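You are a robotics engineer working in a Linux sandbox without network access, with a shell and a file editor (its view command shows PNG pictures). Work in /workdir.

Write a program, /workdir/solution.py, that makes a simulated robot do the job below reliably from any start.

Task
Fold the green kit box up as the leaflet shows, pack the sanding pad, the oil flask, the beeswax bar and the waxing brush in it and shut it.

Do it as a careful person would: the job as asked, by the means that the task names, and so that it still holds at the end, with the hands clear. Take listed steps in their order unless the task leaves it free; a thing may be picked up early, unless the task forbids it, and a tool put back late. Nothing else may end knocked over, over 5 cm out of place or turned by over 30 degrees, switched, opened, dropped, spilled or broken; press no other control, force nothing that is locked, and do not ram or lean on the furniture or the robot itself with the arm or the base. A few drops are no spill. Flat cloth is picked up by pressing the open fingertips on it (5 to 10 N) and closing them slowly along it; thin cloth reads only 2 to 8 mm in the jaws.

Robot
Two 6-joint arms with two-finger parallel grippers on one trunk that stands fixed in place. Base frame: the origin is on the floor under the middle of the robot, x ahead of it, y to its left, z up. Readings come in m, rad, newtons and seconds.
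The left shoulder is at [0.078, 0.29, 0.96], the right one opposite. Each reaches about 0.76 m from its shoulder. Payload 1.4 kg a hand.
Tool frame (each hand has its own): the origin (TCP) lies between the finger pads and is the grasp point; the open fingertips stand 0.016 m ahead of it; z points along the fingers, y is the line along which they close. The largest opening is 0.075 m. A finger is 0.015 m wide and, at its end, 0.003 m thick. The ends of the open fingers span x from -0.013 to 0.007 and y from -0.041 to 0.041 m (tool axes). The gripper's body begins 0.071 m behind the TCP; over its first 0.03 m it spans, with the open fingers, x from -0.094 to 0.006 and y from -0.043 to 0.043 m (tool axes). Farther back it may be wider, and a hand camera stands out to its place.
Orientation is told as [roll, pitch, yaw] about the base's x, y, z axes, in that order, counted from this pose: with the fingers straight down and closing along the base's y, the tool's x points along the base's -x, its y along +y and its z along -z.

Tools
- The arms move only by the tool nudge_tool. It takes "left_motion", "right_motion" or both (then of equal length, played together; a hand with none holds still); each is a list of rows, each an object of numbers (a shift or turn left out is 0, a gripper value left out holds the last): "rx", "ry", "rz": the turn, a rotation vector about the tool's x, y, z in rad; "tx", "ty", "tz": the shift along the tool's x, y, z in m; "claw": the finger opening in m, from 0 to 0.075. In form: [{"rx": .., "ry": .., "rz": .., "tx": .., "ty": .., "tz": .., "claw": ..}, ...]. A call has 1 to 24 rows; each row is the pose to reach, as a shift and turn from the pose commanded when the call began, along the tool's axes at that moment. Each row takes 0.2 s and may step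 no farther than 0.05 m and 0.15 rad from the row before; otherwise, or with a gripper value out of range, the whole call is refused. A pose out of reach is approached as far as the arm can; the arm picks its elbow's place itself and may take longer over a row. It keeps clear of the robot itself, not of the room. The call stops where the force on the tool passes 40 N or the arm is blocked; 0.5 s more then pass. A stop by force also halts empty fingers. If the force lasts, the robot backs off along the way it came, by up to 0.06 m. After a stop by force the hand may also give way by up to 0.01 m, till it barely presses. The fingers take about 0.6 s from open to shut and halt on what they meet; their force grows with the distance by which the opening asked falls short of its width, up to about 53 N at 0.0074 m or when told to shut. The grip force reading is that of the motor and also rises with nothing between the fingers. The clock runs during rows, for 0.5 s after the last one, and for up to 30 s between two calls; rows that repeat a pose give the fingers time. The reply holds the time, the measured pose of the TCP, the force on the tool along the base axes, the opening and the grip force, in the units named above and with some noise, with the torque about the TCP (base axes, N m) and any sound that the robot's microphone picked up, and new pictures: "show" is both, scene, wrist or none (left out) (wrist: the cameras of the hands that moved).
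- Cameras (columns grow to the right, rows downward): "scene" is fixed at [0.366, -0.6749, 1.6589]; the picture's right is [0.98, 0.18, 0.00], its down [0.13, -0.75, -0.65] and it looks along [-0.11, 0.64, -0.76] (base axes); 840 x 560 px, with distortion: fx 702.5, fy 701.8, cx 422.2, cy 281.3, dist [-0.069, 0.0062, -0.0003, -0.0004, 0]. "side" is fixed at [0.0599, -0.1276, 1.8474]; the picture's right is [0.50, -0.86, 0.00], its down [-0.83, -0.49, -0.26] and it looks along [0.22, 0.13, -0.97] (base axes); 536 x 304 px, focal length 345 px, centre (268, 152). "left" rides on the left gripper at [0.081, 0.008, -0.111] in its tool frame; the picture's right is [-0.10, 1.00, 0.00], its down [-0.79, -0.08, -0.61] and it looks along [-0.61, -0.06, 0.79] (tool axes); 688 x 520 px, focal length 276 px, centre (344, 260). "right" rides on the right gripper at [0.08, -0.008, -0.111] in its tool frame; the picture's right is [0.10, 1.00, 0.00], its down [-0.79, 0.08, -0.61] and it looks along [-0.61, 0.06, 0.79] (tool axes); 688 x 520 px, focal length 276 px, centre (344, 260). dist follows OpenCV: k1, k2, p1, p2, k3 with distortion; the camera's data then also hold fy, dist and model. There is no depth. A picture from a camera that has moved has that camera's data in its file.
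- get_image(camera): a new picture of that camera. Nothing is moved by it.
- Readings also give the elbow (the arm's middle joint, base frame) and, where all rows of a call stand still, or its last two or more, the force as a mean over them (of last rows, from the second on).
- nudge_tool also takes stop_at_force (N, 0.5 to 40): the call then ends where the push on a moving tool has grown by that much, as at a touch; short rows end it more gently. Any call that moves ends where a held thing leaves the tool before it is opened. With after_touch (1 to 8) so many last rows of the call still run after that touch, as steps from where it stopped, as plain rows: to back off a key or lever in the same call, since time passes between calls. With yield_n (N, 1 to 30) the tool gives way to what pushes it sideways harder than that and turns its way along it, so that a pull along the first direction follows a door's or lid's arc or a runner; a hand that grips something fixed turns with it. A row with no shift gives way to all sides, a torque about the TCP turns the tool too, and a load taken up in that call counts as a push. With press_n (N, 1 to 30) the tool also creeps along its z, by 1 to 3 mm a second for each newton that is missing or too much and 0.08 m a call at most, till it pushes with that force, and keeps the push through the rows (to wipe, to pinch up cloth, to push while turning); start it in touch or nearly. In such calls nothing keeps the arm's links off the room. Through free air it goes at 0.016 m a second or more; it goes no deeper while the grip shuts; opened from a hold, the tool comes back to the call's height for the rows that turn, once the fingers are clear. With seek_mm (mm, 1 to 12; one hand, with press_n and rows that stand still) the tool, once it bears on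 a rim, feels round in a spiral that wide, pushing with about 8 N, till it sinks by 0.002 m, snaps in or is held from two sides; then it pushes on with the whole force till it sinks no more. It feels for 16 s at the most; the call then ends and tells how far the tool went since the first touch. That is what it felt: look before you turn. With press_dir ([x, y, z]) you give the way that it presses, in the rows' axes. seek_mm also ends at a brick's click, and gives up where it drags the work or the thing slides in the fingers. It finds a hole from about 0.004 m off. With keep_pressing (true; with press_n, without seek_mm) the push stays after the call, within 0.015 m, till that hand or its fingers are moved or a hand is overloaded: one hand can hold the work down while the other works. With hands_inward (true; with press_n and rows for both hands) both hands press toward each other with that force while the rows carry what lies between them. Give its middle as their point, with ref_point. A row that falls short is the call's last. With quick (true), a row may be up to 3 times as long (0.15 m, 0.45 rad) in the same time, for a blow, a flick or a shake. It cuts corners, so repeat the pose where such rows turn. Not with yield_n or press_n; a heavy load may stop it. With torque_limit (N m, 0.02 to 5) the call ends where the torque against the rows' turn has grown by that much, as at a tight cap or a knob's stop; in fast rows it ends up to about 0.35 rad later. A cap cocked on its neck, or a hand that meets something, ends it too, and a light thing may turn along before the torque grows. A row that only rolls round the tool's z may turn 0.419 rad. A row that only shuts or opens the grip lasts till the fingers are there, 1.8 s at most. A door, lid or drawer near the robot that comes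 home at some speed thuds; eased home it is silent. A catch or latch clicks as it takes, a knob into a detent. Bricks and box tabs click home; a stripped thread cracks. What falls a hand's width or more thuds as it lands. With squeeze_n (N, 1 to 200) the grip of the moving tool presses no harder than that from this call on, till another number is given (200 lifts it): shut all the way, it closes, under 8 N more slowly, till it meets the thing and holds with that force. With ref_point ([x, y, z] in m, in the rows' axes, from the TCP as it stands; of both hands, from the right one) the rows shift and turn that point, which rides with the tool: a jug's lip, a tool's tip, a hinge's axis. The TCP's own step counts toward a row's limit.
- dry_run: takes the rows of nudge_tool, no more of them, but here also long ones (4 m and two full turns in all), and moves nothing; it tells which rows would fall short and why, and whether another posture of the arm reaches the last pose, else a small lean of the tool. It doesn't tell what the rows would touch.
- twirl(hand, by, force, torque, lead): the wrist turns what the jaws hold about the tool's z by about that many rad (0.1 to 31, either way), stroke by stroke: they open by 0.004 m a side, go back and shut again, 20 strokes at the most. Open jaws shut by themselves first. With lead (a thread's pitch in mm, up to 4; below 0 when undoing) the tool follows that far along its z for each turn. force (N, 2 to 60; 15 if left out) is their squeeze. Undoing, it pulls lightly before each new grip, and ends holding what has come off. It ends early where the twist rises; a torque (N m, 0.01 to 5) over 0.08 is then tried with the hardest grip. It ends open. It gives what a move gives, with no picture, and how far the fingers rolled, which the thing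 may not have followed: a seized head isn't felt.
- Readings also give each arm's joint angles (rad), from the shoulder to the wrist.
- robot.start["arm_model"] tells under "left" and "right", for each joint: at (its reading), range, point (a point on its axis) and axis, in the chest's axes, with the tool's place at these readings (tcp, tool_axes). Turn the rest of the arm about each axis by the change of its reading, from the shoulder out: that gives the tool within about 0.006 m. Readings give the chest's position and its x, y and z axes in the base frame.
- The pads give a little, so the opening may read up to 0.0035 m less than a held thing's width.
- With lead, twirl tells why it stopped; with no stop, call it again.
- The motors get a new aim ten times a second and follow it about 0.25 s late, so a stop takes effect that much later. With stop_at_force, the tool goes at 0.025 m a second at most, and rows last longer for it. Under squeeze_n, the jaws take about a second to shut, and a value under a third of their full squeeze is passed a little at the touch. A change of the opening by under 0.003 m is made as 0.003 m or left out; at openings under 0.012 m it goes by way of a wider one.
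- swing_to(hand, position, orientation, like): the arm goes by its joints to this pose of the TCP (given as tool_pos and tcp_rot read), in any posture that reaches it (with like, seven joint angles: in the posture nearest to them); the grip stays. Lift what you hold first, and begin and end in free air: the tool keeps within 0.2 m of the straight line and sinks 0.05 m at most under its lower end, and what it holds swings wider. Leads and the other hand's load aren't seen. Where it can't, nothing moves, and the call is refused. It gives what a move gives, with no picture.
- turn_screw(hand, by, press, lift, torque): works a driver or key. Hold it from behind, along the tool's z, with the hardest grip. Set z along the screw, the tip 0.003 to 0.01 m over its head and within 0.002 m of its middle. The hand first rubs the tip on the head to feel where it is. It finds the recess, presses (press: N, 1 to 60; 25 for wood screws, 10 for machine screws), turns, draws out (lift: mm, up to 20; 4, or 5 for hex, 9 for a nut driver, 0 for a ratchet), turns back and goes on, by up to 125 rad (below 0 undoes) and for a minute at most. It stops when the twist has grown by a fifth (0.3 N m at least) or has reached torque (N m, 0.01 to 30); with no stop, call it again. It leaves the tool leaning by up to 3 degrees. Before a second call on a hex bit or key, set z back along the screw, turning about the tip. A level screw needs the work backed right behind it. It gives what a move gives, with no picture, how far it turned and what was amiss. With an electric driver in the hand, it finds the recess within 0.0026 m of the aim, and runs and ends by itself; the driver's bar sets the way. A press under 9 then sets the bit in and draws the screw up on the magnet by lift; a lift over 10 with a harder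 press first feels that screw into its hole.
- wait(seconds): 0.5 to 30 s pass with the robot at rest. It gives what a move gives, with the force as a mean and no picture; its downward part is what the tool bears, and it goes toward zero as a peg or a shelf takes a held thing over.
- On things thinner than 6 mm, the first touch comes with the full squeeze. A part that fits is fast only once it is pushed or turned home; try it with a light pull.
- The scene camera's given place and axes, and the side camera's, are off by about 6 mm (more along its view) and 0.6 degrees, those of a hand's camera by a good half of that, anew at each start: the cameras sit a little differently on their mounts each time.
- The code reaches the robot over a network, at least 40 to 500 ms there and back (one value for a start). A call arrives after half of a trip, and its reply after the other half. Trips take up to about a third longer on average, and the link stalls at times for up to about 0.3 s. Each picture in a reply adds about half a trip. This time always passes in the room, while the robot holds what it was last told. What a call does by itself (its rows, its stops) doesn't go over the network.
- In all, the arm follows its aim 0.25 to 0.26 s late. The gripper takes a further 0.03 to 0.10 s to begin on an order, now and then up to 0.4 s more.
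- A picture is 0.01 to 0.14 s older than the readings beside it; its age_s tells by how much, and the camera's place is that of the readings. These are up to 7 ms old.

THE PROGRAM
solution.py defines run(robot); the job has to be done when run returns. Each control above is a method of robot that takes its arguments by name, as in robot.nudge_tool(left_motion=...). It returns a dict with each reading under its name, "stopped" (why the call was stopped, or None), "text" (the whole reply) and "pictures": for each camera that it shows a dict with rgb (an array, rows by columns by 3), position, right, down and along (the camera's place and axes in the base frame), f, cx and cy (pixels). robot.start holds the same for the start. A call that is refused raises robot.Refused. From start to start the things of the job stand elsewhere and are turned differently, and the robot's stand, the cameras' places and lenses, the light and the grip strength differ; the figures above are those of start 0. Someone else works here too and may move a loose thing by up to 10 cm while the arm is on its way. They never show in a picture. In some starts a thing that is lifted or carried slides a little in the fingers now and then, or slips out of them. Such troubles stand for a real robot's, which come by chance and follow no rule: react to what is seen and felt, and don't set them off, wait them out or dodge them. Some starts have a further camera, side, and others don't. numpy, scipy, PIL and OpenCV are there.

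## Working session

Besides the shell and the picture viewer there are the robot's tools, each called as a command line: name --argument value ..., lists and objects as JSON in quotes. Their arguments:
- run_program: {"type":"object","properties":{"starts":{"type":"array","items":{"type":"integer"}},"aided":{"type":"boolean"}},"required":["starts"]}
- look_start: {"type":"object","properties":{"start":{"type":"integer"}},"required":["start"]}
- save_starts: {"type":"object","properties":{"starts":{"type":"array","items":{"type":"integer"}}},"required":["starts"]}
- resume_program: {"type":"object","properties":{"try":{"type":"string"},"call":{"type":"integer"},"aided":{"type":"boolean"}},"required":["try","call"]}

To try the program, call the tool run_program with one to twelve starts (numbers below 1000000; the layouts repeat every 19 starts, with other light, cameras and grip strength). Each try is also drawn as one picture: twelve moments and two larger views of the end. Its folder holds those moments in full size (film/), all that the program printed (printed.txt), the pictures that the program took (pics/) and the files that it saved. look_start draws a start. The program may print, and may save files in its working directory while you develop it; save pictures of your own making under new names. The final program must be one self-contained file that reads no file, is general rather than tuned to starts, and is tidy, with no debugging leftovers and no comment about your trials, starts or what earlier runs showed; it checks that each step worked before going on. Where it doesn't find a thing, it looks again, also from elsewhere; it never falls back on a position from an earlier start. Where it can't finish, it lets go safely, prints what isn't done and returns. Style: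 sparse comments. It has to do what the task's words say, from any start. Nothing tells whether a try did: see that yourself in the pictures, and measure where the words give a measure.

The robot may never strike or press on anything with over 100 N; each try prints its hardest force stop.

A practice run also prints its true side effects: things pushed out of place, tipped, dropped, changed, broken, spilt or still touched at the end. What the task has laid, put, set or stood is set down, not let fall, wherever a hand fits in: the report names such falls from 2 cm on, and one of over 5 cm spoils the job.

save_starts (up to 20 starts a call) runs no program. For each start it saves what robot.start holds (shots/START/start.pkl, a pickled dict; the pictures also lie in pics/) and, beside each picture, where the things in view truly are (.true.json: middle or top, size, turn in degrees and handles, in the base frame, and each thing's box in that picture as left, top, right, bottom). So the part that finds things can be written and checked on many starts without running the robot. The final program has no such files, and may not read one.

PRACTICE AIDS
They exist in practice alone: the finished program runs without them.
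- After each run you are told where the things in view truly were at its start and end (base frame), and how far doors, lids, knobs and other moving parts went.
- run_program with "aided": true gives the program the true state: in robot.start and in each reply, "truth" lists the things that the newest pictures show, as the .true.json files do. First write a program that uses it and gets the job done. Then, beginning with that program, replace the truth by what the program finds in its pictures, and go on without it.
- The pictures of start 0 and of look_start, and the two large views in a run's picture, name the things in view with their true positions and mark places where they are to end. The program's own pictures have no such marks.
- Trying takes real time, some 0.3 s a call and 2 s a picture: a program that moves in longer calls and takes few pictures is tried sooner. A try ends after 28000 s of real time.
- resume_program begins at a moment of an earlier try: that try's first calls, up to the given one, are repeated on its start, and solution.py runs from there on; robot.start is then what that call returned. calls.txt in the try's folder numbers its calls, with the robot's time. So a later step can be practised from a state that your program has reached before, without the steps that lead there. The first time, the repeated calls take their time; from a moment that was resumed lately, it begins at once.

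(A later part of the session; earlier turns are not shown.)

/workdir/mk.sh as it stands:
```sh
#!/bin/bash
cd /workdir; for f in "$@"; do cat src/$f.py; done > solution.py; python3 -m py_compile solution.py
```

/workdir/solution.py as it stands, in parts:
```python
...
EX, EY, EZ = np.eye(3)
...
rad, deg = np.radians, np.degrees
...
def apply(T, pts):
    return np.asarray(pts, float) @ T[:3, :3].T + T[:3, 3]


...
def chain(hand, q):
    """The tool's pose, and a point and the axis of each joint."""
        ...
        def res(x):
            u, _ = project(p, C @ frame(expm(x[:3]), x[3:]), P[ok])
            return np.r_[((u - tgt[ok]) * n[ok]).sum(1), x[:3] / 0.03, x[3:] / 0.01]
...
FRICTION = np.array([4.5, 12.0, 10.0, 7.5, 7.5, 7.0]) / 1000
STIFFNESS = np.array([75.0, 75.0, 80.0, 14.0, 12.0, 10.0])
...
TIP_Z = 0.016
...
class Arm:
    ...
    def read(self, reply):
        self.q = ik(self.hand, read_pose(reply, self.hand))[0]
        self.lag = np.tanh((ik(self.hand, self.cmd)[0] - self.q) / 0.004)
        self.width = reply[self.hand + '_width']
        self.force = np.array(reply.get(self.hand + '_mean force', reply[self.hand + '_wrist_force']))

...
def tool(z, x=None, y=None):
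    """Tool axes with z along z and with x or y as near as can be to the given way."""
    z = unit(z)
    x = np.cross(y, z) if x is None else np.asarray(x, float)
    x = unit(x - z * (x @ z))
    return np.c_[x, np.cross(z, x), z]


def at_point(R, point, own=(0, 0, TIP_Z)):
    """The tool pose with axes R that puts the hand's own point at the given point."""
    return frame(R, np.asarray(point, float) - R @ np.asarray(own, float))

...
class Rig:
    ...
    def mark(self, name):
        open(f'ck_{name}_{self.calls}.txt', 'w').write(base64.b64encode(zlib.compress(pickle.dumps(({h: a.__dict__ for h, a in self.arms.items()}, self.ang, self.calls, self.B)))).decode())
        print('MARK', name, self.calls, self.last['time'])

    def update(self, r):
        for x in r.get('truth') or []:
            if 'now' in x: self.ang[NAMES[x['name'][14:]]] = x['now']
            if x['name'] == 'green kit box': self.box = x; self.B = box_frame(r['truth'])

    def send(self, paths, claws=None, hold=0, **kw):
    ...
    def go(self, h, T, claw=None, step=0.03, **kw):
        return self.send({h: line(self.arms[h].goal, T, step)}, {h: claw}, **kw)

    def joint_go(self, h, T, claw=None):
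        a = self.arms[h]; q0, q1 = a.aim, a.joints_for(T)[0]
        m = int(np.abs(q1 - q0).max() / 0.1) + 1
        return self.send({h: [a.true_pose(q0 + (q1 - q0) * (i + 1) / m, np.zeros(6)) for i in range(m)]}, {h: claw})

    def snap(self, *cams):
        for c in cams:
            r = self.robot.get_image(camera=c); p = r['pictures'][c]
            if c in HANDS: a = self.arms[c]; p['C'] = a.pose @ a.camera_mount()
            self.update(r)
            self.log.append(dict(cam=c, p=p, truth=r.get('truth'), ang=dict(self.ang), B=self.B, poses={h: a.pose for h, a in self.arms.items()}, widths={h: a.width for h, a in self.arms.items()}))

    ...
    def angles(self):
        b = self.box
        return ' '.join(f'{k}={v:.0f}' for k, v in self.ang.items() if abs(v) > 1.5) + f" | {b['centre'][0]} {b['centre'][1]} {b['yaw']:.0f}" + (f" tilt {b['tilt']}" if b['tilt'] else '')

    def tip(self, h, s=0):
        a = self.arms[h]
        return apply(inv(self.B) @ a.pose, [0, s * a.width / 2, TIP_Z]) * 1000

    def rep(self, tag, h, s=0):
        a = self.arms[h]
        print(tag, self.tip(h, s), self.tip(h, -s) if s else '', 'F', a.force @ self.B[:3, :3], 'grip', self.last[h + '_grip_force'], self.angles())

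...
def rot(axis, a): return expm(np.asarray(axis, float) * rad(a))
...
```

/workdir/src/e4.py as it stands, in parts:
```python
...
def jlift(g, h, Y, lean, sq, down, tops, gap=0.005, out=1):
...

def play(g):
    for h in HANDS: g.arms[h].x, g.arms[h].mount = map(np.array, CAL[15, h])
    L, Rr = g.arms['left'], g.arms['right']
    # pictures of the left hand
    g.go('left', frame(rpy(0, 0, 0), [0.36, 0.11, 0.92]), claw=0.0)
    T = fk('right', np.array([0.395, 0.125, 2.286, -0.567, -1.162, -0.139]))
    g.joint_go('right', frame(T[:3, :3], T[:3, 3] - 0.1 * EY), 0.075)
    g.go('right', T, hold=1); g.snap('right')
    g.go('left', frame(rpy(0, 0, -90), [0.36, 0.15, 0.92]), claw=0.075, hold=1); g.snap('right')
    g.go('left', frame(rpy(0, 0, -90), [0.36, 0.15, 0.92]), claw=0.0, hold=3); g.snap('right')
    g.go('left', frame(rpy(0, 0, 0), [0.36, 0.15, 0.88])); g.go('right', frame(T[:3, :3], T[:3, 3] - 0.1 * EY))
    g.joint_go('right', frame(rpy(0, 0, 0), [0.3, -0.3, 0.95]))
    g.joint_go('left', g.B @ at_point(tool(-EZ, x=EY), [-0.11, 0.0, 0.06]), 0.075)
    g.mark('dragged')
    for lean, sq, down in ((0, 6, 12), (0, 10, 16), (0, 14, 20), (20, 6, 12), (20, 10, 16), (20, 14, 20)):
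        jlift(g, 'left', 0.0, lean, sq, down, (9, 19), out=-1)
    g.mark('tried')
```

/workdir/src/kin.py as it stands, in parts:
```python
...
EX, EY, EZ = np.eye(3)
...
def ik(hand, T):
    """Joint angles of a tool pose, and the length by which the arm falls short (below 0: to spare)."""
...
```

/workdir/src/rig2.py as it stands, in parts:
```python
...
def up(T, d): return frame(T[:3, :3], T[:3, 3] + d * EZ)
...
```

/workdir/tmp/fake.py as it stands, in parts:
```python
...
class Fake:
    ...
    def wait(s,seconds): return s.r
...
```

View /workdir/tmp/a.png

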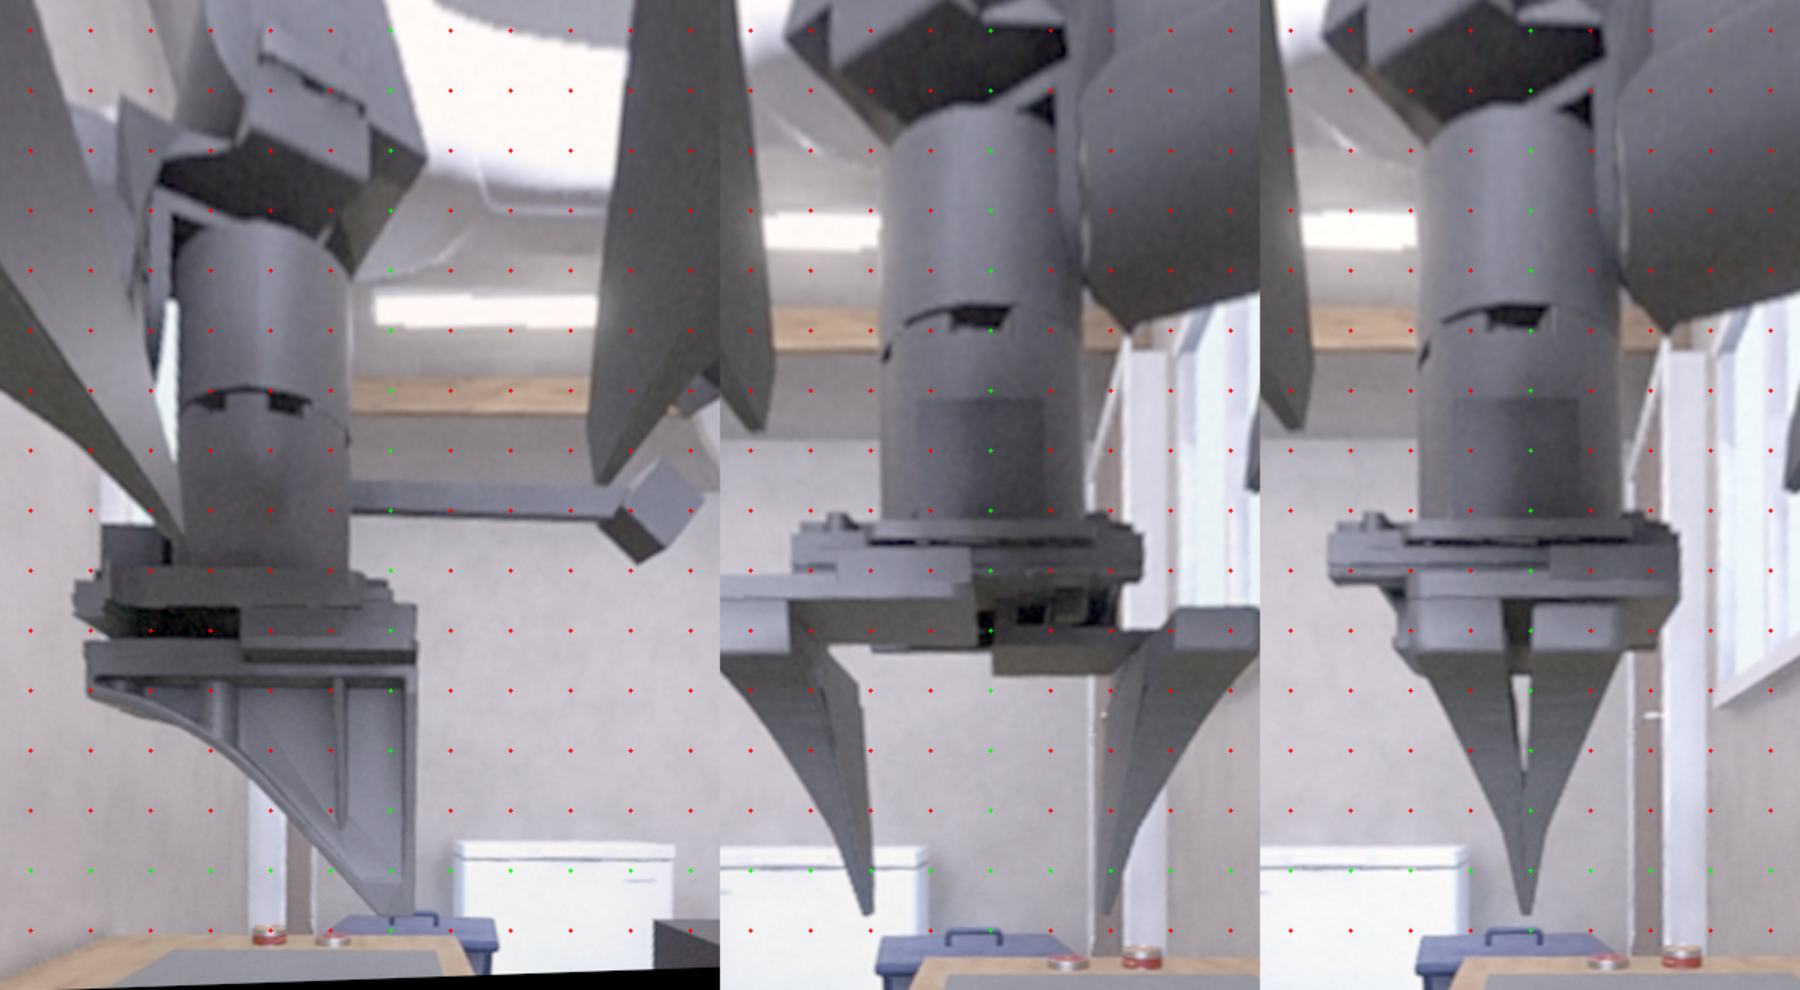

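```bash
cd /workdir; python3 - <<'E'
s=open('src/e4.py').read()
open('src/ops0.py','w').write(s[:s.index('def play')])
E
cat > res.sh <<'E'
#!/bin/bash
# res.sh RUN MARK files... : build with a saved state
f=$(ls /workdir/runs/$1*/ck_$2_*.txt); echo $f; shift 2
cd /workdir; ./mk.sh "$@"; echo "STATE = '$(cat $f)'" >> solution.py
E
chmod +x res.sh
cat > src/e5.py <<'E'

def felt(a):
    T, pts, axes = chain(a.hand, a.q)
    J = np.cross(axes, apply(T, (0, 0, TIP_Z)) - pts)
    return np.linalg.lstsq(J / FRICTION[:, None] / STIFFNESS[:, None], (a.spring - a.q) / FRICTION, rcond=None)[0]

def play(g):
    g.calls += 3
    L, Rr = g.arms['left'], g.arms['right']
    jlift(g, 'left', 0.0, 25, 12, 16, (20, 40), out=-1)
    B = g.B
    Rp = rot(EY, -15) @ tool(-EZ, x=EY)
    g.go('left', B @ at_point(Rp, [-0.165, 0.03, 0.06]), 0.0)
    R = tool([0.1, np.sin(rad(25)), -np.cos(rad(25))], x=[0, -1, 0])
    g.joint_go('right', B @ at_point(R, [0.01, -0.085, 0.08]), 0.0)
    g.go('right', B @ at_point(R, [0.01, -0.085, 0.012], (0.005, 0, TIP_Z)))
    H = B @ at_point(R, [0.01, -0.085, 0.003], (0.005, 0, TIP_Z))
    g.send({'right': [(H, -f * EZ) for f in (0, 5, 10, 14)]}); g.rep('hold', 'right')
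    B = g.B
    def P(t, back=0.0):
        d, n = np.array([-np.cos(rad(t)), 0, np.sin(rad(t))]), np.array([-np.sin(rad(t)), 0, -np.cos(rad(t))])
        f = np.array([-np.cos(rad(83)), 0, np.sin(rad(83))])
        p = np.array([-0.0915, 0.03, 0.0015]) + 0.053 * d + 0.0015 * n - 0.012 * (f if t < 83 else d) - [0.0015 + back, 0, 0]
        p[2] = max(p[2], 0.002)
        return B @ at_point(Rp, p, (0.002, 0, TIP_Z)), -B[:3, :3] @ n
    g.mark('held')
    for top, hold in ((60, 0), (90, 0), (90, 10), (120, 0), (150, 0), (150, 10), (165, 0)):
        t0 = g.ang['ns']
        if t0 < 5: break
        if top == 60: g.go('left', P(t0, 0.008)[0])
        g.send({'left': [P(t0, 0.004)[0]] + [(P(t)[0], 1.5 * P(t)[1]) for t in np.linspace(t0, top, int((top - t0) / 8) + 2)]}, hold=1)
        f = 1.5
        print(f'top {top}', g.tip('left'), 'felt', felt(L) @ B[:3, :3], g.angles())
        if top - g.ang['ns'] > 5:
            f += (top - g.ang['ns']) * 0.15
            g.send({'left': [(P(top)[0], min(f, 8) * P(top)[1])]}, hold=1); print(f'  more {f:.1f}', g.tip('left'), 'felt', felt(L) @ B[:3, :3], g.angles())
        if hold: g.robot.wait(seconds=hold); g.calls += 1
        if top == 150 and not hold: g.snap('scene')
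        back = max(top * 0.55 - 18, 8)
        g.send({'left': [P(t)[0] for t in np.linspace(top, back, 6)] + [P(back, 0.004)[0]]}, hold=1); print('  set', g.angles())
    g.update(g.robot.wait(seconds=20)); g.calls += 1; print('later', g.angles())
    g.snap('scene', 'left', 'right')
    g.mark('near')
E
./res.sh 011 tried kin vis0 arm rig2 caldata ops0 e5; sed -i 's/^f=Fake/S.Rig.update0=S.Rig.update\ndef upd(g,r):\n    g.update0(r)\n    for k in g.ang: g.ang[k]=max(g.ang[k],float(os.environ.get("A",0)))\nS.Rig.update=upd\nf=Fake/' tmp/fake.py; A=20 python3 tmp/fake.py 15 | tail -4; tail -2 runs/011_start15/calls.txt
```

```text
/workdir/runs/011_start15/ck_tried_57.txt
  more 23.2 [-53.9  26.8  13.9] felt [ 2.1  0.  -7.7] fs=20 ns=20 ffe=20 nfe=20 fbe=20 nbe=20 fw=20 wt=20 iw=20 bw=20 lid=20 fwing=20 nwing=20 flap=20 | 0.415 0.073 167
  set fs=20 ns=20 ffe=20 nfe=20 fbe=20 nbe=20 fw=20 wt=20 iw=20 bw=20 lid=20 fwing=20 nwing=20 flap=20 | 0.415 0.073 167
later fs=20 ns=20 ffe=20 nfe=20 fbe=20 nbe=20 fw=20 wt=20 iw=20 bw=20 lid=20 fwing=20 nwing=20 flap=20 | 0.415 0.073 167
MARK near 101 68.00000000000001
59 128.4 s nudge_tool
60 129.9 s nudge_tool
```

resume_program --try "011_start15" --call 60 --aided true

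```text
start 15: the program ran to its end; ended at 253 s after 41 calls; force stops 0; side effects: care box back is still touched; picture: runs/012_start15/film.png
truly, at the start (base frame, m): green kit box middle [0.437, 0.067, 0.741], turned 166.0 degrees; sanding pad middle [0.413, -0.312, 0.749], turned 79.0 degrees; green kit box inside top [0.437, 0.066, 0.743], turned 166.0 degrees; oil flask middle [0.683, -0.333, 0.749], turned 162.0 degrees; beeswax bar middle [0.541, -0.334, 0.749], turned 72.0 degrees; waxing brush middle [0.314, -0.339, 0.749], turned -85.0 degrees; green kit box right back ear middle [0.298, -0.001, 0.741], turned to 0.0 degrees (shut 90.0, open 0.0); green kit box right lid wing middle [0.285, -0.1, 0.741], turned to 0.0 degrees (shut 90.0, open 0.0); green kit box right side middle [0.322, 0.096, 0.741], turned to 0.0 degrees (shut 90.0, open 0.0); green kit box lid flap middle [0.368, -0.211, 0.741], turned to 0.0 degrees (shut 90.0, open 0.0); green kit box back wall middle [0.413, -0.031, 0.741], turned to -0.0 degrees (shut 90.0, open 0.0); green kit box lid middle [0.39, -0.123, 0.741], turned to -0.0 degrees (shut 90.0, open 0.0); green kit box right front ear middle [0.347, 0.193, 0.741], turned to -0.0 degrees (shut 90.0, open 0.0); green kit box left lid wing middle [0.493, -0.152, 0.741], turned to 0.0 degrees (shut 90.0, open 0.0); green kit box left back ear middle [0.527, -0.058, 0.741], turned to 0.0 degrees (shut 90.0, open 0.0); green kit box front wall middle [0.461, 0.165, 0.741], turned to -0.0 degrees (shut 90.0, open 0.0)
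truly, at the end (base frame, m): green kit box middle [0.438, 0.073, 0.741], turned 158.0 degrees; sanding pad middle [0.413, -0.312, 0.749], turned 79.0 degrees; green kit box inside top [0.437, 0.072, 0.743], turned 158.0 degrees; oil flask middle [0.683, -0.333, 0.749], turned 162.0 degrees; beeswax bar middle [0.541, -0.334, 0.749], turned 72.0 degrees; waxing brush middle [0.314, -0.339, 0.749], turned -85.0 degrees; green kit box back wall middle [0.401, -0.02, 0.741], turned to 0.1 degrees (shut 90.0, open 0.0); green kit box right side middle [0.334, 0.114, 0.759], turned to 42.0 degrees (shut 90.0, open 0.0); green kit box right front ear middle [0.371, 0.207, 0.759], turned to -0.0 degrees (shut 90.0, open 0.0); green kit box lid middle [0.366, -0.109, 0.741], turned to -0.0 degrees (shut 90.0, open 0.0); green kit box right back ear middle [0.298, 0.021, 0.76], turned to 1.0 degrees (shut 90.0, open 0.0); green kit box left back ear middle [0.511, -0.063, 0.742], turned to 1.2 degrees (shut 90.0, open 0.0); green kit box left side middle [0.548, 0.03, 0.742], turned to 0.2 degrees (shut 90.0, open 0.0); green kit box left lid wing middle [0.464, -0.152, 0.742], turned to 0.1 degrees (shut 90.0, open 0.0); green kit box right lid wing middle [0.265, -0.073, 0.742], turned to 0.1 degrees (shut 90.0, open 0.0); green kit box front wall middle [0.475, 0.167, 0.742], turned to 0.0 degrees (shut 90.0, open 0.0)
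truly, parts that move: green kit box right back ear turns from 90 (shut) to 0 (open) degrees: 0 at the start, 0 to 3.2 on the way, 1 at the end; green kit box right lid wing turns from 90 (shut) to 0 (open) degrees: 0 at the start, 0 to 0.1 on the way, 0.1 at the end; green kit box right side turns from 90 (shut) to 0 (open) degrees: 0 at the start, 0 to 86.8 on the way, 42 at the end; green kit box lid flap turns from 90 (shut) to 0 (open) degrees: 0 at the start, 0 to 0 on the way, 0 at the end; green kit box back wall turns from 90 (shut) to 0 (open) degrees: -0 at the start, -0 to 4.8 on the way, 0.1 at the end; green kit box lid turns from 90 (shut) to 0 (open) degrees: -0 at the start, -0.1 to -0 on the way, -0 at the end; green kit box right front ear turns from 90 (shut) to 0 (open) degrees: -0 at the start, -0 to -0 on the way, -0 at the end; green kit box left lid wing turns from 90 (shut) to 0 (open) degrees: 0 at the start, 0 to 0.1 on the way, 0.1 at the end
J lean 25 sq 12 down 16 [-154.3   -3.1    2. ] [-79.5  -3.2   4.1] F [ 0.8 -0.1 19.6] grip 0.1 ns=6 | 0.415 0.073 167
 squeeze [-144.9   -2.8    2. ] [-80.4  -2.7   4. ] F [-0.2  0.6 19.7] grip 8.8 ns=6 | 0.411 0.074 167
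 th 20 [-141.    -2.8   19.1] [-83.7  -2.9   4.7] F [-4.1  0.8 15.1] grip 7.4 ns=24 | 0.412 0.073 167
 th 40 [-120.4   -2.3   20.9] [-92.6  -2.7   5. ] F [ 0.7 -0.5 10.2] grip 0.0 ns=8 | 0.414 0.073 167
 up ns=8 | 0.415 0.073 166
hold [  6.4 -83.6   3.2]  F [-1.5 -2.3 18.4] grip 43.5 ns=8 | 0.415 0.073 166
MARK held 72 158.2
top 60 [-140.9   26.9   28.1] felt [4.2 0.4 1. ] ns=28 fbe=5 nbe=3 bw=5 | 0.418 0.073 165 tilt 5
  more 6.4 [-131.6   27.2   38.4] felt [ 7.1 -1.1  0.3] ns=44 fbe=3 bw=4 | 0.423 0.073 164 tilt 4
  set ns=18 | 0.423 0.074 164
top 90 [-135.7   16.7   33.8] felt [ 4.9 -0.6  1.6] ns=39 | 0.432 0.075 161 tilt 1
  more 9.1 [-98.8  14.9  54.4] felt [ 4.5 -2.3  0.7] ns=87 fbe=2 bw=2 | 0.438 0.073 158 tilt 2
  set ns=42 | 0.438 0.073 158
top 90 [-109.4    4.4   46.5] felt [-0.  -0.2  0.9] ns=42 | 0.438 0.073 158
  more 8.7 [-70.7   0.7  70.2] felt [ 1.2 -0.  -1.6] ns=42 | 0.438 0.073 158
  set ns=42 | 0.438 0.073 158
top 120 [-93.6   7.7  38.7] felt [ 0.  -0.2  1.2] ns=42 | 0.438 0.073 158
  more 13.2 [-64.    4.2  48.8] felt [ 0.5 -0.2 -0.6] ns=42 | 0.438 0.073 158
  set ns=42 | 0.438 0.073 158
top 150 [-81.1  10.9  21.7] felt [-0.6 -0.3  1.3] ns=42 | 0.438 0.073 158
  more 17.7 [-76.7   8.7  17.6] felt [ 0.7 -0.3  0.1] ns=42 | 0.438 0.073 158
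  set ns=42 | 0.438 0.073 158
top 150 [-80.4   9.7  22. ] felt [-0.6 -0.1  1.1] ns=42 | 0.438 0.073 158
  more 17.7 [-76.6   7.9  18.1] felt [ 0.9 -0.1 -0.3] ns=42 | 0.438 0.073 158
  set ns=42 | 0.438 0.073 158
top 165 [-80.9   9.7  16. ] felt [ 1.   0.4 -2. ] ns=42 | 0.438 0.073 158
  more 19.9 [-85.2   7.8   5.1] felt [ 0.9  0.4 -2.4] ns=42 | 0.438 0.073 158
  set ns=42 | 0.438 0.073 158
later ns=42 | 0.438 0.073 158
MARK near 101 231.5
```

```bash
cd /workdir; cat > src/geo.py <<'E'


# ---------------------------------------------------------------- shapes of the hands and the box
def finger_spheres():
    out = []
    for z, back, thick in ((15, -2, 1.6), (9, -7, 2.6), (2, -13, 3.6), (-6, -19, 5), (-15, -26, 7), (-25, -35, 10), (-37, -47, 14), (-50, -66, 19), (-65, -84, 22)):
        n = int((7 - back) / max(thick, 7)) + 2
        out += [(x, thick / 2, z, thick / 2) for x in np.linspace(back + thick / 4, 7 - thick / 2, n)]
    return np.array(out) / 1000


FINGER = finger_spheres()
BODY = np.array([(x, y, -86, 19) for x in (-80, -56, -32, -8) for y in (-29, 0, 29)] + [(-44, 0, z, 32) for z in (-115, -140, -165, -190)]
                + [(x, 0, -123, 9) for x in (0, 15, 30, 45, 60)] + [(86, 0, -120, 24)]) / 1000
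TIPS = np.r_[np.tile(FINGER[:, 2] > -0.02, 2), np.zeros(len(BODY) + 14, bool)]


def arm_spheres(hand, T, width):
    own = np.vstack([(FINGER + [0, width / 2, 0, 0]) * [1, s, 1, 1] for s in (1, -1)] + [BODY])
    _, pts, axes = chain(hand, ik(hand, T)[0])
    links = [np.r_[pts[4] + 0.06 * s * axes[4], 0.04] for s in (1, -1)] + [np.r_[pts[3], 0.05]]
    links += [np.r_[a + (b - a) * t, 0.045] for a, b, n in ((pts[3], pts[2], 6), (pts[2], pts[1], 5)) for t in np.arange(1, n + 1) / n]
    return np.vstack([np.c_[apply(T, own[:, :3]), own[:, 3]], links])


def gap(A, B):
    return (np.linalg.norm(A[:, None, :3] - B[None, :, :3], axis=2) - A[:, None, 3] - B[None, :, 3]).min()
E
cat > src/e6.py <<'E'

def felt(a):
    T, pts, axes = chain(a.hand, a.q)
    J = np.cross(axes, apply(T, (0, 0, TIP_Z)) - pts)
    return np.linalg.lstsq(J / FRICTION[:, None] / STIFFNESS[:, None], (a.spring - a.q) / FRICTION, rcond=None)[0]

def play(g):
    L, Rr = g.arms['left'], g.arms['right']
    B = g.B
    def clear(): return round(1000 * gap(*[arm_spheres(h, a.pose, a.width) for h, a in g.arms.items()]))
    Rp = rot(EX, -15) @ rot(EY, -20) @ tool(-EZ, x=EY)
    g.go('left', up(L.goal, 0.07))
    g.go('left', B @ at_point(Rp, [-0.16, 0.01, 0.07]))
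    g.send({'right': [Rr.goal, up(Rr.goal, 0.02)]})
    R = tool([0.1, np.sin(rad(33)), -np.cos(rad(33))], x=[0, -1, 0])
    g.go('right', B @ at_point(R, [0.04, -0.01, 0.012], (0.005, 0, TIP_Z)))
    H = B @ at_point(R, [0.04, -0.01, 0.003], (0.005, 0, TIP_Z))
    g.send({'right': [(H, -f * EZ) for f in (0, 6, 12, 18, 24)]}); g.rep('hold', 'right')
    B = g.B
    def P(t, back=0.0):
        d, n = np.array([-np.cos(rad(t)), 0, np.sin(rad(t))]), np.array([-np.sin(rad(t)), 0, -np.cos(rad(t))])
        f = np.array([-np.cos(rad(78)), 0, np.sin(rad(78))])
        p = np.array([-0.0915, 0.01, 0.0015]) + 0.053 * d + 0.0015 * n - 0.012 * (f if t < 78 else d) - [0.0015 + back, 0, 0]
        return B @ at_point(Rp, p, (0.005, 0, TIP_Z)), -B[:3, :3] @ n
    g.mark('held')
    g.go('left', P(g.ang['ns'], 0.012)[0])
    for top, hold in ((90, 0), (90, 10), (120, 0), (150, 0), (150, 10), (175, 0), (175, 10)):
        t0 = g.ang['ns']
        g.send({'left': [P(t0, 0.004)[0]] + [(P(t)[0], 0.125 * (t - max(t0, 0.56 * (t - 12))) * P(t)[1]) for t in np.linspace(t0, top, int((top - t0) / 8) + 2)]}, hold=1)
        print(f'top {top}', g.tip('left'), 'felt', felt(L) @ B[:3, :3], g.angles(), 'gap', clear())
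        if hold: g.update(g.robot.wait(seconds=hold)); g.calls += 1; print('  held', g.angles())
        if top == 150 and not hold: g.snap('scene')
        back = top * 0.56 - 14
        g.send({'left': [(P(t)[0], 0.1 * max(0, t - back - 10) * P(t)[1]) for t in np.linspace(top, back, 8)] + [P(back, 0.004)[0]]}, hold=1); print('  set', g.angles())
    g.update(g.robot.wait(seconds=20)); g.calls += 1; print('later', g.angles())
    g.snap('scene', 'left', 'right')
    g.mark('near')
E
./res.sh 012 near kin vis0 arm geo rig2 caldata ops0 e6;  A=42 python3 tmp/fake.py 15 | sed 's/fs=42.*|//' | tail -22; tail -2 runs/012_start15/calls.txt
```

```text
/workdir/runs/012_start15/ck_near_101.txt
hold [40.5 -5.8  6.2]  F [-0.6 -0.9 -0.8] grip 0.0  0.438 0.073 158
MARK held 106 6.1000000000000005
top 90 [-94.9   3.8  43.7] felt [5.8 0.  0. ]  0.438 0.073 158 gap 33
  set  0.438 0.073 158
top 90 [-94.9   3.8  43.7] felt [5.8 0.  0. ]  0.438 0.073 158 gap 33
  held  0.438 0.073 158
  set  0.438 0.073 158
top 120 [-74.    3.8  39.2] felt [ 6.4  0.  -3.7]  0.438 0.073 158 gap 12
  set  0.438 0.073 158
top 150 [-58.4   3.9  24.8] felt [ 4.5  0.  -7.9]  0.438 0.073 158 gap -3
  set  0.438 0.073 158
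top 150 [-58.4   3.9  24.8] felt [ 4.5  0.  -7.9]  0.438 0.073 158 gap -3
  held  0.438 0.073 158
  set  0.438 0.073 158
top 175 [-52.    4.    8.3] felt [  0.9  -0.  -10.4]  0.438 0.073 158 gap -8
  set  0.438 0.073 158
top 175 [-52.    4.    8.3] felt [  0.9  -0.  -10.4]  0.438 0.073 158 gap -8
  held  0.438 0.073 158
  set  0.438 0.073 158
later  0.438 0.073 158
MARK near 129 49.4
100 252.8 s get_image
101 253.1 s get_image
```

```bash
cd /workdir; sed -i 's/\[0.04, -0.01,/[0.06, -0.02,/g; s/tool(\[0.1, np.sin(rad(33))/tool([-0.05, np.sin(rad(36))/; s/-np.cos(rad(33))/-np.cos(rad(36))/' src/e6.py; ./res.sh 012 near kin vis0 arm geo rig2 caldata ops0 e6;  A=42 python3 tmp/fake.py 15 | sed 's/fs=42.*|//' | grep -E 'top|LIM'
```

```text
/workdir/runs/012_start15/ck_near_101.txt
top 90 [-94.9   3.8  43.7] felt [5.8 0.  0. ]  0.438 0.073 158 gap 70
top 90 [-94.9   3.8  43.7] felt [5.8 0.  0. ]  0.438 0.073 158 gap 70
top 120 [-74.    3.8  39.2] felt [ 6.4  0.  -3.7]  0.438 0.073 158 gap 49
top 150 [-58.4   3.9  24.8] felt [ 4.5  0.  -7.9]  0.438 0.073 158 gap 33
top 150 [-58.4   3.9  24.8] felt [ 4.5  0.  -7.9]  0.438 0.073 158 gap 33
top 175 [-52.    4.    8.3] felt [  0.9  -0.  -10.4]  0.438 0.073 158 gap 26
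top 175 [-52.    4.    8.3] felt [  0.9  -0.  -10.4]  0.438 0.073 158 gap 26
```

resume_program --try "012_start15" --call 101 --aided true

```text
start 15: the program ran to its end; ended at 364 s after 28 calls; force stops 0; side effects: care box is still touched; picture: runs/013_start15/film.png
truly, at the start (base frame, m): green kit box middle [0.437, 0.067, 0.741], turned 166.0 degrees; sanding pad middle [0.413, -0.312, 0.749], turned 79.0 degrees; green kit box inside top [0.437, 0.066, 0.743], turned 166.0 degrees; oil flask middle [0.683, -0.333, 0.749], turned 162.0 degrees; beeswax bar middle [0.541, -0.334, 0.749], turned 72.0 degrees; waxing brush middle [0.314, -0.339, 0.749], turned -85.0 degrees; green kit box right back ear middle [0.298, -0.001, 0.741], turned to 0.0 degrees (shut 90.0, open 0.0); green kit box right lid wing middle [0.285, -0.1, 0.741], turned to 0.0 degrees (shut 90.0, open 0.0); green kit box right side middle [0.322, 0.096, 0.741], turned to 0.0 degrees (shut 90.0, open 0.0); green kit box lid flap middle [0.368, -0.211, 0.741], turned to 0.0 degrees (shut 90.0, open 0.0); green kit box back wall middle [0.413, -0.031, 0.741], turned to -0.0 degrees (shut 90.0, open 0.0); green kit box lid middle [0.39, -0.123, 0.741], turned to -0.0 degrees (shut 90.0, open 0.0); green kit box right front ear middle [0.347, 0.193, 0.741], turned to -0.0 degrees (shut 90.0, open 0.0); green kit box left lid wing middle [0.493, -0.152, 0.741], turned to 0.0 degrees (shut 90.0, open 0.0); green kit box left back ear middle [0.527, -0.058, 0.741], turned to 0.0 degrees (shut 90.0, open 0.0); green kit box front wall middle [0.461, 0.165, 0.741], turned to -0.0 degrees (shut 90.0, open 0.0)
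truly, at the end (base frame, m): green kit box middle [0.438, 0.074, 0.741], turned 158.0 degrees; sanding pad middle [0.413, -0.312, 0.749], turned 79.0 degrees; green kit box inside top [0.437, 0.072, 0.743], turned 158.0 degrees; oil flask middle [0.683, -0.333, 0.749], turned 162.0 degrees; beeswax bar middle [0.541, -0.334, 0.749], turned 72.0 degrees; waxing brush middle [0.314, -0.339, 0.749], turned -85.0 degrees; green kit box right side middle [0.332, 0.116, 0.756], turned to 32.0 degrees (shut 90.0, open 0.0); green kit box left side middle [0.548, 0.031, 0.742], turned to 0.2 degrees (shut 90.0, open 0.0); green kit box left back ear middle [0.511, -0.062, 0.742], turned to 1.1 degrees (shut 90.0, open 0.0); green kit box back wall middle [0.401, -0.02, 0.741], turned to 0.1 degrees (shut 90.0, open 0.0); green kit box right front ear middle [0.369, 0.209, 0.756], turned to -0.0 degrees (shut 90.0, open 0.0); green kit box right back ear middle [0.296, 0.023, 0.756], turned to 0.9 degrees (shut 90.0, open 0.0); green kit box left front ear middle [0.584, 0.124, 0.742], turned to 0.0 degrees (shut 90.0, open 0.0); green kit box front wall middle [0.475, 0.168, 0.742], turned to 0.1 degrees (shut 90.0, open 0.0); green kit box wall top middle [0.486, 0.196, 0.742], turned to -0.0 degrees (shut 90.0, open 0.0); green kit box left lid wing middle [0.465, -0.151, 0.742], turned to 0.1 degrees (shut 90.0, open 0.0)
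truly, parts that move: green kit box right back ear turns from 90 (shut) to 0 (open) degrees: 0 at the start, 0 to 3.2 on the way, 0.9 at the end; green kit box right lid wing turns from 90 (shut) to 0 (open) degrees: 0 at the start, 0 to 0.1 on the way, 0.1 at the end; green kit box right side turns from 90 (shut) to 0 (open) degrees: 0 at the start, 0 to 86.8 on the way, 32 at the end; green kit box lid flap turns from 90 (shut) to 0 (open) degrees: 0 at the start, 0 to 0 on the way, -0 at the end; green kit box back wall turns from 90 (shut) to 0 (open) degrees: -0 at the start, -0 to 4.8 on the way, 0.1 at the end; green kit box lid turns from 90 (shut) to 0 (open) degrees: -0 at the start, -0.1 to -0 on the way, 0 at the end; green kit box right front ear turns from 90 (shut) to 0 (open) degrees: -0 at the start, -0 to -0 on the way, -0 at the end; green kit box left lid wing turns from 90 (shut) to 0 (open) degrees: 0 at the start, 0 to 0.1 on the way, 0.1 at the end
hold [ 59.1 -25.8  -2.7]  F [-1.7 -1.4 26.2] grip 44.1 ns=42 | 0.437 0.073 158
MARK held 106 260.7
top 90 [-59.9   1.2  70.5] felt [ 3.6 -0.3 -4.6] ns=43 | 0.437 0.073 158 gap 90
  set ns=27 | 0.437 0.073 158
top 90 [-55.3   1.8  73.1] felt [ 2.8 -0.6 -4.3] ns=32 | 0.437 0.074 158 gap 86
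  held ns=32 | 0.437 0.074 158
  set ns=26 | 0.437 0.074 158
top 120 [-41.6   1.3  59.2] felt [ 2.3 -0.2 -3.7] ns=32 | 0.437 0.074 158 gap 73
  set ns=32 | 0.437 0.074 158
top 150 [-53.7   4.8  24.4] felt [ 2.2 -0.2 -4.8] ns=32 | 0.437 0.074 158 gap 66
  set ns=32 | 0.438 0.074 158
top 150 [-54.    4.9  23.6] felt [ 1.6 -0.1 -3.6] ns=32 | 0.438 0.074 158 gap 66
  held ns=32 | 0.438 0.074 158
  set ns=32 | 0.438 0.074 158
top 175 [-68.2   6.6   3.7] felt [  2.6  -0.4 -12.3] ns=32 | 0.438 0.074 158 gap 71
  set ns=32 | 0.438 0.074 158
top 175 [-67.6   6.6   4. ] felt [  2.9  -0.3 -12.6] ns=32 | 0.438 0.074 158 gap 70
  held ns=32 | 0.438 0.074 158
  set ns=32 | 0.438 0.074 158
later ns=32 | 0.438 0.074 158
MARK near 129 342.1
```

```bash
cd /workdir; cat > src/e7.py <<'E'

def felt(a, own=(0, 0, TIP_Z)):
    T, pts, axes = chain(a.hand, a.q)
    J = np.cross(axes, apply(T, own) - pts)
    return np.linalg.lstsq(J / FRICTION[:, None] / STIFFNESS[:, None], (a.spring - a.q) / FRICTION, rcond=None)[0]

def play(g):
    L, Rr = g.arms['left'], g.arms['right']
    B = g.B
    Rp = rot(EX, -15) @ rot(EY, -15) @ tool(-EZ, x=EY)
    def P(t, back=0.0):
        d, n = np.array([-np.cos(rad(t)), 0, np.sin(rad(t))]), np.array([-np.sin(rad(t)), 0, -np.cos(rad(t))])
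        f = np.array([-np.cos(rad(83)), 0, np.sin(rad(83))])
        p = np.array([-0.0915, 0.01, 0.0015]) + 0.053 * d + 0.0015 * n - 0.015 * (f if t < 83 else d) - [0.0015 + back, 0, 0]
        return B @ at_point(Rp, p, (0.005, 0, TIP_Z))
    g.go('left', up(P(42, 0.012), 0.04))
    g.go('left', P(42, 0.012))
    for top, hold in ((90, 0), (90, 10), (130, 0), (178, 0), (178, 10)):
        t0 = g.ang['ns']; F = np.zeros(3)
        g.send({'left': [P(t0, 0.004), P(t0)]})
        for t in list(np.linspace(t0, top, int((top - t0) / 9) + 2)[1:]) + [top]:
            g.send({'left': [(P(t), F)]}); F = felt(L); F *= min(1, 20 / np.linalg.norm(F))
            if not hold: print(f' t {t:.0f} ns {g.ang["ns"]:.0f} err', (L.pose - P(t))[:3, 3] @ B[:3, :3] * 1000, 'F', F @ B[:3, :3])
        print(f'top {top}', g.angles())
        if hold: g.update(g.robot.wait(seconds=hold)); g.calls += 1; print('  held', g.angles())
        back = top * 0.56 - 14
        g.send({'left': [(P(t), max(0, t - back - 10) / (top - back - 10) * np.linalg.norm(F) * B[:3, :3] @ [np.sin(rad(t)), 0, np.cos(rad(t))]) for t in np.linspace(top, back, 8)] + [P(back, 0.004)]}, hold=1); print('  set', g.angles())
    g.update(g.robot.wait(seconds=20)); g.calls += 1; print('later', g.angles())
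    g.snap('scene', 'left', 'right')
    g.mark('near')
E
./res.sh 013 held kin vis0 arm geo rig2 caldata ops0 e7;  A=42 python3 tmp/fake.py 15 | sed 's/fs=42.*|//' | tail -3
```

```text
/workdir/runs/013_start15/ck_held_106.txt
  set  0.437 0.073 158
later  0.437 0.073 158
MARK near 183 59.90000000000007
```

resume_program --try "013_start15" --call 106 --aided true

```text
start 15: the program ran to its end; ended at 389 s after 83 calls; force stops 0; side effects: care box is still touched; picture: runs/014_start15/film.png
truly, at the start (base frame, m): green kit box middle [0.437, 0.067, 0.741], turned 166.0 degrees; sanding pad middle [0.413, -0.312, 0.749], turned 79.0 degrees; green kit box inside top [0.437, 0.066, 0.743], turned 166.0 degrees; oil flask middle [0.683, -0.333, 0.749], turned 162.0 degrees; beeswax bar middle [0.541, -0.334, 0.749], turned 72.0 degrees; waxing brush middle [0.314, -0.339, 0.749], turned -85.0 degrees; green kit box right back ear middle [0.298, -0.001, 0.741], turned to 0.0 degrees (shut 90.0, open 0.0); green kit box right lid wing middle [0.285, -0.1, 0.741], turned to 0.0 degrees (shut 90.0, open 0.0); green kit box right side middle [0.322, 0.096, 0.741], turned to 0.0 degrees (shut 90.0, open 0.0); green kit box lid flap middle [0.368, -0.211, 0.741], turned to 0.0 degrees (shut 90.0, open 0.0); green kit box back wall middle [0.413, -0.031, 0.741], turned to -0.0 degrees (shut 90.0, open 0.0); green kit box lid middle [0.39, -0.123, 0.741], turned to -0.0 degrees (shut 90.0, open 0.0); green kit box right front ear middle [0.347, 0.193, 0.741], turned to -0.0 degrees (shut 90.0, open 0.0); green kit box left lid wing middle [0.493, -0.152, 0.741], turned to 0.0 degrees (shut 90.0, open 0.0); green kit box left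 back ear middle [0.527, -0.058, 0.741], turned to 0.0 degrees (shut 90.0, open 0.0); green kit box front wall middle [0.461, 0.165, 0.741], turned to -0.0 degrees (shut 90.0, open 0.0)
truly, at the end (base frame, m): green kit box middle [0.438, 0.074, 0.741], turned 158.0 degrees; sanding pad middle [0.413, -0.312, 0.749], turned 79.0 degrees; green kit box inside top [0.438, 0.073, 0.743], turned 158.0 degrees; oil flask middle [0.683, -0.333, 0.749], turned 162.0 degrees; beeswax bar middle [0.541, -0.334, 0.749], turned 72.0 degrees; waxing brush middle [0.314, -0.339, 0.749], turned -85.0 degrees; green kit box right side middle [0.332, 0.116, 0.755], turned to 29.5 degrees (shut 90.0, open 0.0); green kit box left side middle [0.548, 0.031, 0.742], turned to 0.2 degrees (shut 90.0, open 0.0); green kit box left back ear middle [0.511, -0.062, 0.742], turned to 1.1 degrees (shut 90.0, open 0.0); green kit box back wall middle [0.401, -0.02, 0.742], turned to 0.2 degrees (shut 90.0, open 0.0); green kit box right front ear middle [0.368, 0.209, 0.755], turned to -0.0 degrees (shut 90.0, open 0.0); green kit box right back ear middle [0.295, 0.023, 0.755], turned to 0.9 degrees (shut 90.0, open 0.0); green kit box left front ear middle [0.585, 0.124, 0.742], turned to 0.0 degrees (shut 90.0, open 0.0); green kit box front wall middle [0.475, 0.168, 0.742], turned to 0.0 degrees (shut 90.0, open 0.0); green kit box wall top middle [0.486, 0.196, 0.742], turned to -0.0 degrees (shut 90.0, open 0.0); green kit box left lid wing middle [0.465, -0.151, 0.742], turned to 0.1 degrees (shut 90.0, open 0.0)
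truly, parts that move: green kit box right back ear turns from 90 (shut) to 0 (open) degrees: 0 at the start, 0 to 1 on the way, 0.9 at the end; green kit box right lid wing turns from 90 (shut) to 0 (open) degrees: 0 at the start, 0 to 0.1 on the way, 0.1 at the end; green kit box right side turns from 90 (shut) to 0 (open) degrees: 0 at the start, 0 to 85.5 on the way, 29.5 at the end; green kit box lid flap turns from 90 (shut) to 0 (open) degrees: 0 at the start, 0 to 0 on the way, -0 at the end; green kit box back wall turns from 90 (shut) to 0 (open) degrees: -0 at the start, -0 to 0.2 on the way, 0.2 at the end; green kit box lid turns from 90 (shut) to 0 (open) degrees: -0 at the start, -0 to -0 on the way, 0 at the end; green kit box right front ear turns from 90 (shut) to 0 (open) degrees: -0 at the start, -0 to -0 on the way, -0 at the end; green kit box left lid wing turns from 90 (shut) to 0 (open) degrees: 0 at the start, 0 to 0.1 on the way, 0.1 at the end
 t 50 ns 45 err [-5.3 -1.4  0.9] F [ 2.1  0.1 -3.7]
 t 58 ns 48 err [-8.2 -1.2 -1.1] F [ 3.4  0.3 -5.3]
 t 66 ns 53 err [-11.1  -1.2  -2. ] F [ 5.5  0.3 -8. ]
 t 74 ns 70 err [-3.5 -0.9 -0.5] F [ 5.7  0.2 -8.1]
 t 82 ns 84 err [ 0.8 -0.3 -0.2] F [ 4.8 -0.  -6.8]
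 t 90 ns 85 err [-3.3 -0.7 -1.3] F [ 4.7  0.  -6.1]
 t 90 ns 86 err [-3.  -0.6 -1.1] F [ 4.9  0.  -5.8]
top 90 ns=86 | 0.437 0.074 158
  set ns=26 | 0.437 0.074 158
top 90 ns=34 | 0.438 0.074 158
  held ns=34 | 0.438 0.074 158
  set ns=25 | 0.438 0.074 158
 t 34 ns 22 err [ 2.3 -2.8  7.2] F [ 2.  -0.2 -7.4]
 t 42 ns 20 err [-2.3 -1.9 -1.3] F [ 1.8  0.2 -6.3]
 t 51 ns 26 err [-3.2  1.8 -3. ] F [ 1.3  0.1 -3.9]
 t 60 ns 30 err [ 0.4 -0.2  2.3] F [ 1.8 -0.  -5.5]
 t 69 ns 30 err [-2.5  0.5 -2.1] F [ 1.3  0.  -3.6]
 t 78 ns 30 err [-1.5  0.4 -0.4] F [ 1.1  0.  -3. ]
 t 86 ns 30 err [-2.1 -1.   0.2] F [ 1.2  0.1 -3.2]
 t 95 ns 30 err [-1.7 -0.5  1. ] F [ 1.6  0.  -4.1]
 t 104 ns 30 err [-1.6 -0.6 -0.7] F [ 1.6 -0.  -3.8]
 t 112 ns 30 err [-0.2 -1.3 -0. ] F [ 2.  -0.1 -4.3]
 t 121 ns 30 err [-1.1 -0.9 -0.5] F [ 1.9 -0.  -3.8]
 t 130 ns 30 err [ 0.5 -0.4  0.3] F [ 1.3  0.  -3. ]
 t 130 ns 30 err [-1.8  0.  -0.1] F [ 1.3 -0.  -2.8]
top 130 ns=30 | 0.438 0.074 158
  set ns=30 | 0.438 0.074 158
 t 39 ns 23 err [ 0.1 -0.4  5.2] F [ 1.6 -0.3 -5.3]
 t 47 ns 25 err [-2.5 -0.3 -0.4] F [ 1.2 -0.3 -4.6]
 t 56 ns 30 err [-4.9 -0.  -2. ] F [ 1.3 -0.2 -3.7]
 t 65 ns 30 err [-1.8 -0.3 -0.3] F [ 1.1 -0.1 -3.1]
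 t 73 ns 30 err [-2.2 -0.2  0. ] F [ 1. -0. -3.]
 t 82 ns 30 err [-2.1 -0.3 -0.3] F [ 0.9  0.1 -2.5]
 t 91 ns 30 err [-2.   0.8  0. ] F [ 0.8  0.1 -2.2]
 t 100 ns 30 err [-1.8  0.4 -0.2] F [ 0.8  0.  -2.1]
 t 108 ns 30 err [-1.7  0.3  1.1] F [ 1.4 -0.  -3.2]
 t 117 ns 30 err [-1.3 -0.3 -0. ] F [ 1.2  0.  -2.8]
 t 126 ns 30 err [-2.6  0.9  1.4] F [ 1.5 -0.1 -3.6]
 t 134 ns 30 err [-1.3 -0.5  0.8] F [ 1.7 -0.2 -4. ]
 t 143 ns 30 err [-1.8 -0.9 -0.3] F [ 1.4 -0.1 -3.6]
 t 152 ns 30 err [-1.7 -0.8  0.4] F [ 1.5 -0.1 -3.7]
 t 161 ns 30 err [-2.6 -0.6 -0.5] F [ 1.1 -0.1 -3. ]
 t 169 ns 30 err [-2.8 -0.8  0.5] F [ 0.9 -0.  -3. ]
 t 178 ns 30 err [-3.2  0.  -0.1] F [ 0.7  0.  -2.7]
 t 178 ns 30 err [-3.1  0.1  0. ] F [ 0.6  0.  -2.5]
top 178 ns=30 | 0.438 0.074 158
  set ns=30 | 0.438 0.074 158
top 178 ns=30 | 0.438 0.074 158
  held ns=30 | 0.438 0.074 158
  set ns=30 | 0.438 0.074 158
later ns=30 | 0.438 0.074 158
MARK near 189 367.2
```

```bash
cd /workdir; for gl in egl osmesa; do MUJOCO_GL=$gl timeout 60 python3 -c "
import mujoco
m=mujoco.MjModel.from_xml_string('<mujoco><worldbody><light/><geom size=\".1\"/></worldbody></mujoco>');d=mujoco.MjData(m);mujoco.mj_forward(m,d)
r=mujoco.Renderer(m,100,100);r.update_scene(d);print('$gl',r.render().mean())" 2>&1 | tail -1; done; python3 tmp/geo.py; python3 -c "import numba" 2>&1 | tail -1
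```

```text
AttributeError: 'NoneType' object has no attribute 'eglQueryString'
AttributeError: 'NoneType' object has no attribute 'glGetError'
right side {'centre': array([-118.1,    0. ,    0. ]), 'pivot': array([-91.4,   0. ,   0. ]), 'axis': array([-0.,  1.,  0.]), 'so': array([90.,  0.])}
right back ear {'centre': array([-118. , -100. ,    0.1]), 'pivot': array([-118.7,  -70.5,    0. ]), 'axis': array([-1., -0.,  0.]), 'so': array([90.,  0.]), 'h': array([-113.7, -122.6,    0.1])}
lid flap {'centre': array([   0.1, -287. ,    0. ]), 'pivot': array([   0.2, -264.9,    0. ]), 'axis': array([-1., -0.,  0.]), 'so': array([90.,  0.]), 'h': array([   0.2, -302.1,    0. ])}
back wall {'centre': array([   0.2, -100.6,    0. ]), 'pivot': array([  0.1, -74.1,   0. ]), 'axis': array([-1., -0.,  0.]), 'so': array([90.,  0.])}
right front ear {'centre': array([-117.8,  100.2,    0. ]), 'pivot': array([-118.7,   70.9,    0. ]), 'axis': array([1., 0., 0.]), 'so': array([90.,  0.]), 'h': array([-113.7,  123.1,    0. ])}
right lid wing {'centre': array([-107. , -199.4,    0. ]), 'pivot': array([ -87. , -196.3,    0. ]), 'axis': array([-0.,  1.,  0.]), 'so': array([90.,  0.]), 'h': array([-124. , -212.1,    0. ])}
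lid {'centre': array([  -0. , -196.2,    0. ]), 'pivot': array([   0. , -127.1,    0. ]), 'axis': array([-1., -0.,  0.]), 'so': array([90.,  0.])}
front wall {'centre': array([  0.2, 100.9,   0. ]), 'pivot': array([ 0.1, 74.1,  0. ]), 'axis': array([1., 0., 0.]), 'so': array([90.,  0.])}
wall top {'centre': array([ -0.1, 130.9,   0. ]), 'pivot': array([  0.1, 127. ,   0. ]), 'axis': array([1., 0., 0.]), 'so': array([90.,  0.])}
left lid wing {'centre': array([ 107.3, -199.5,    0. ]), 'pivot': array([  87.2, -196.4,    0. ]), 'axis': array([ 0., -1.,  0.]), 'so': array([90.,  0.]), 'h': array([ 124. , -212.2,    0. ])}
left back ear {'centre': array([118. , -99.9,   0.1]), 'pivot': array([118.8, -70.8,   0. ]), 'axis': array([-1., -0.,  0.]), 'so': array([90.,  0.]), 'h': array([ 107.4, -122.7,    0.1])}
left side {'centre': array([118.1,   0.1,   0. ]), 'pivot': array([91.6,  0.1,  0. ]), 'axis': array([ 0., -1.,  0.]), 'so': array([90.,  0.])}
left front ear {'centre': array([117.7, 100.1,   0. ]), 'pivot': array([118.2,  71. ,   0. ]), 'axis': array([1., 0., 0.]), 'so': array([90.,  0.]), 'h': array([106.8, 123. ,   0. ])}
inner wall {'centre': array([ -0. , 160.2,   0. ]), 'pivot': array([ -0., 134.,   0.]), 'axis': array([1., 0., 0.]), 'so': array([90.,  0.]), 'h': array([ -0.2, 178.3,   0. ])}
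ModuleNotFoundError: No module named 'numba'
```

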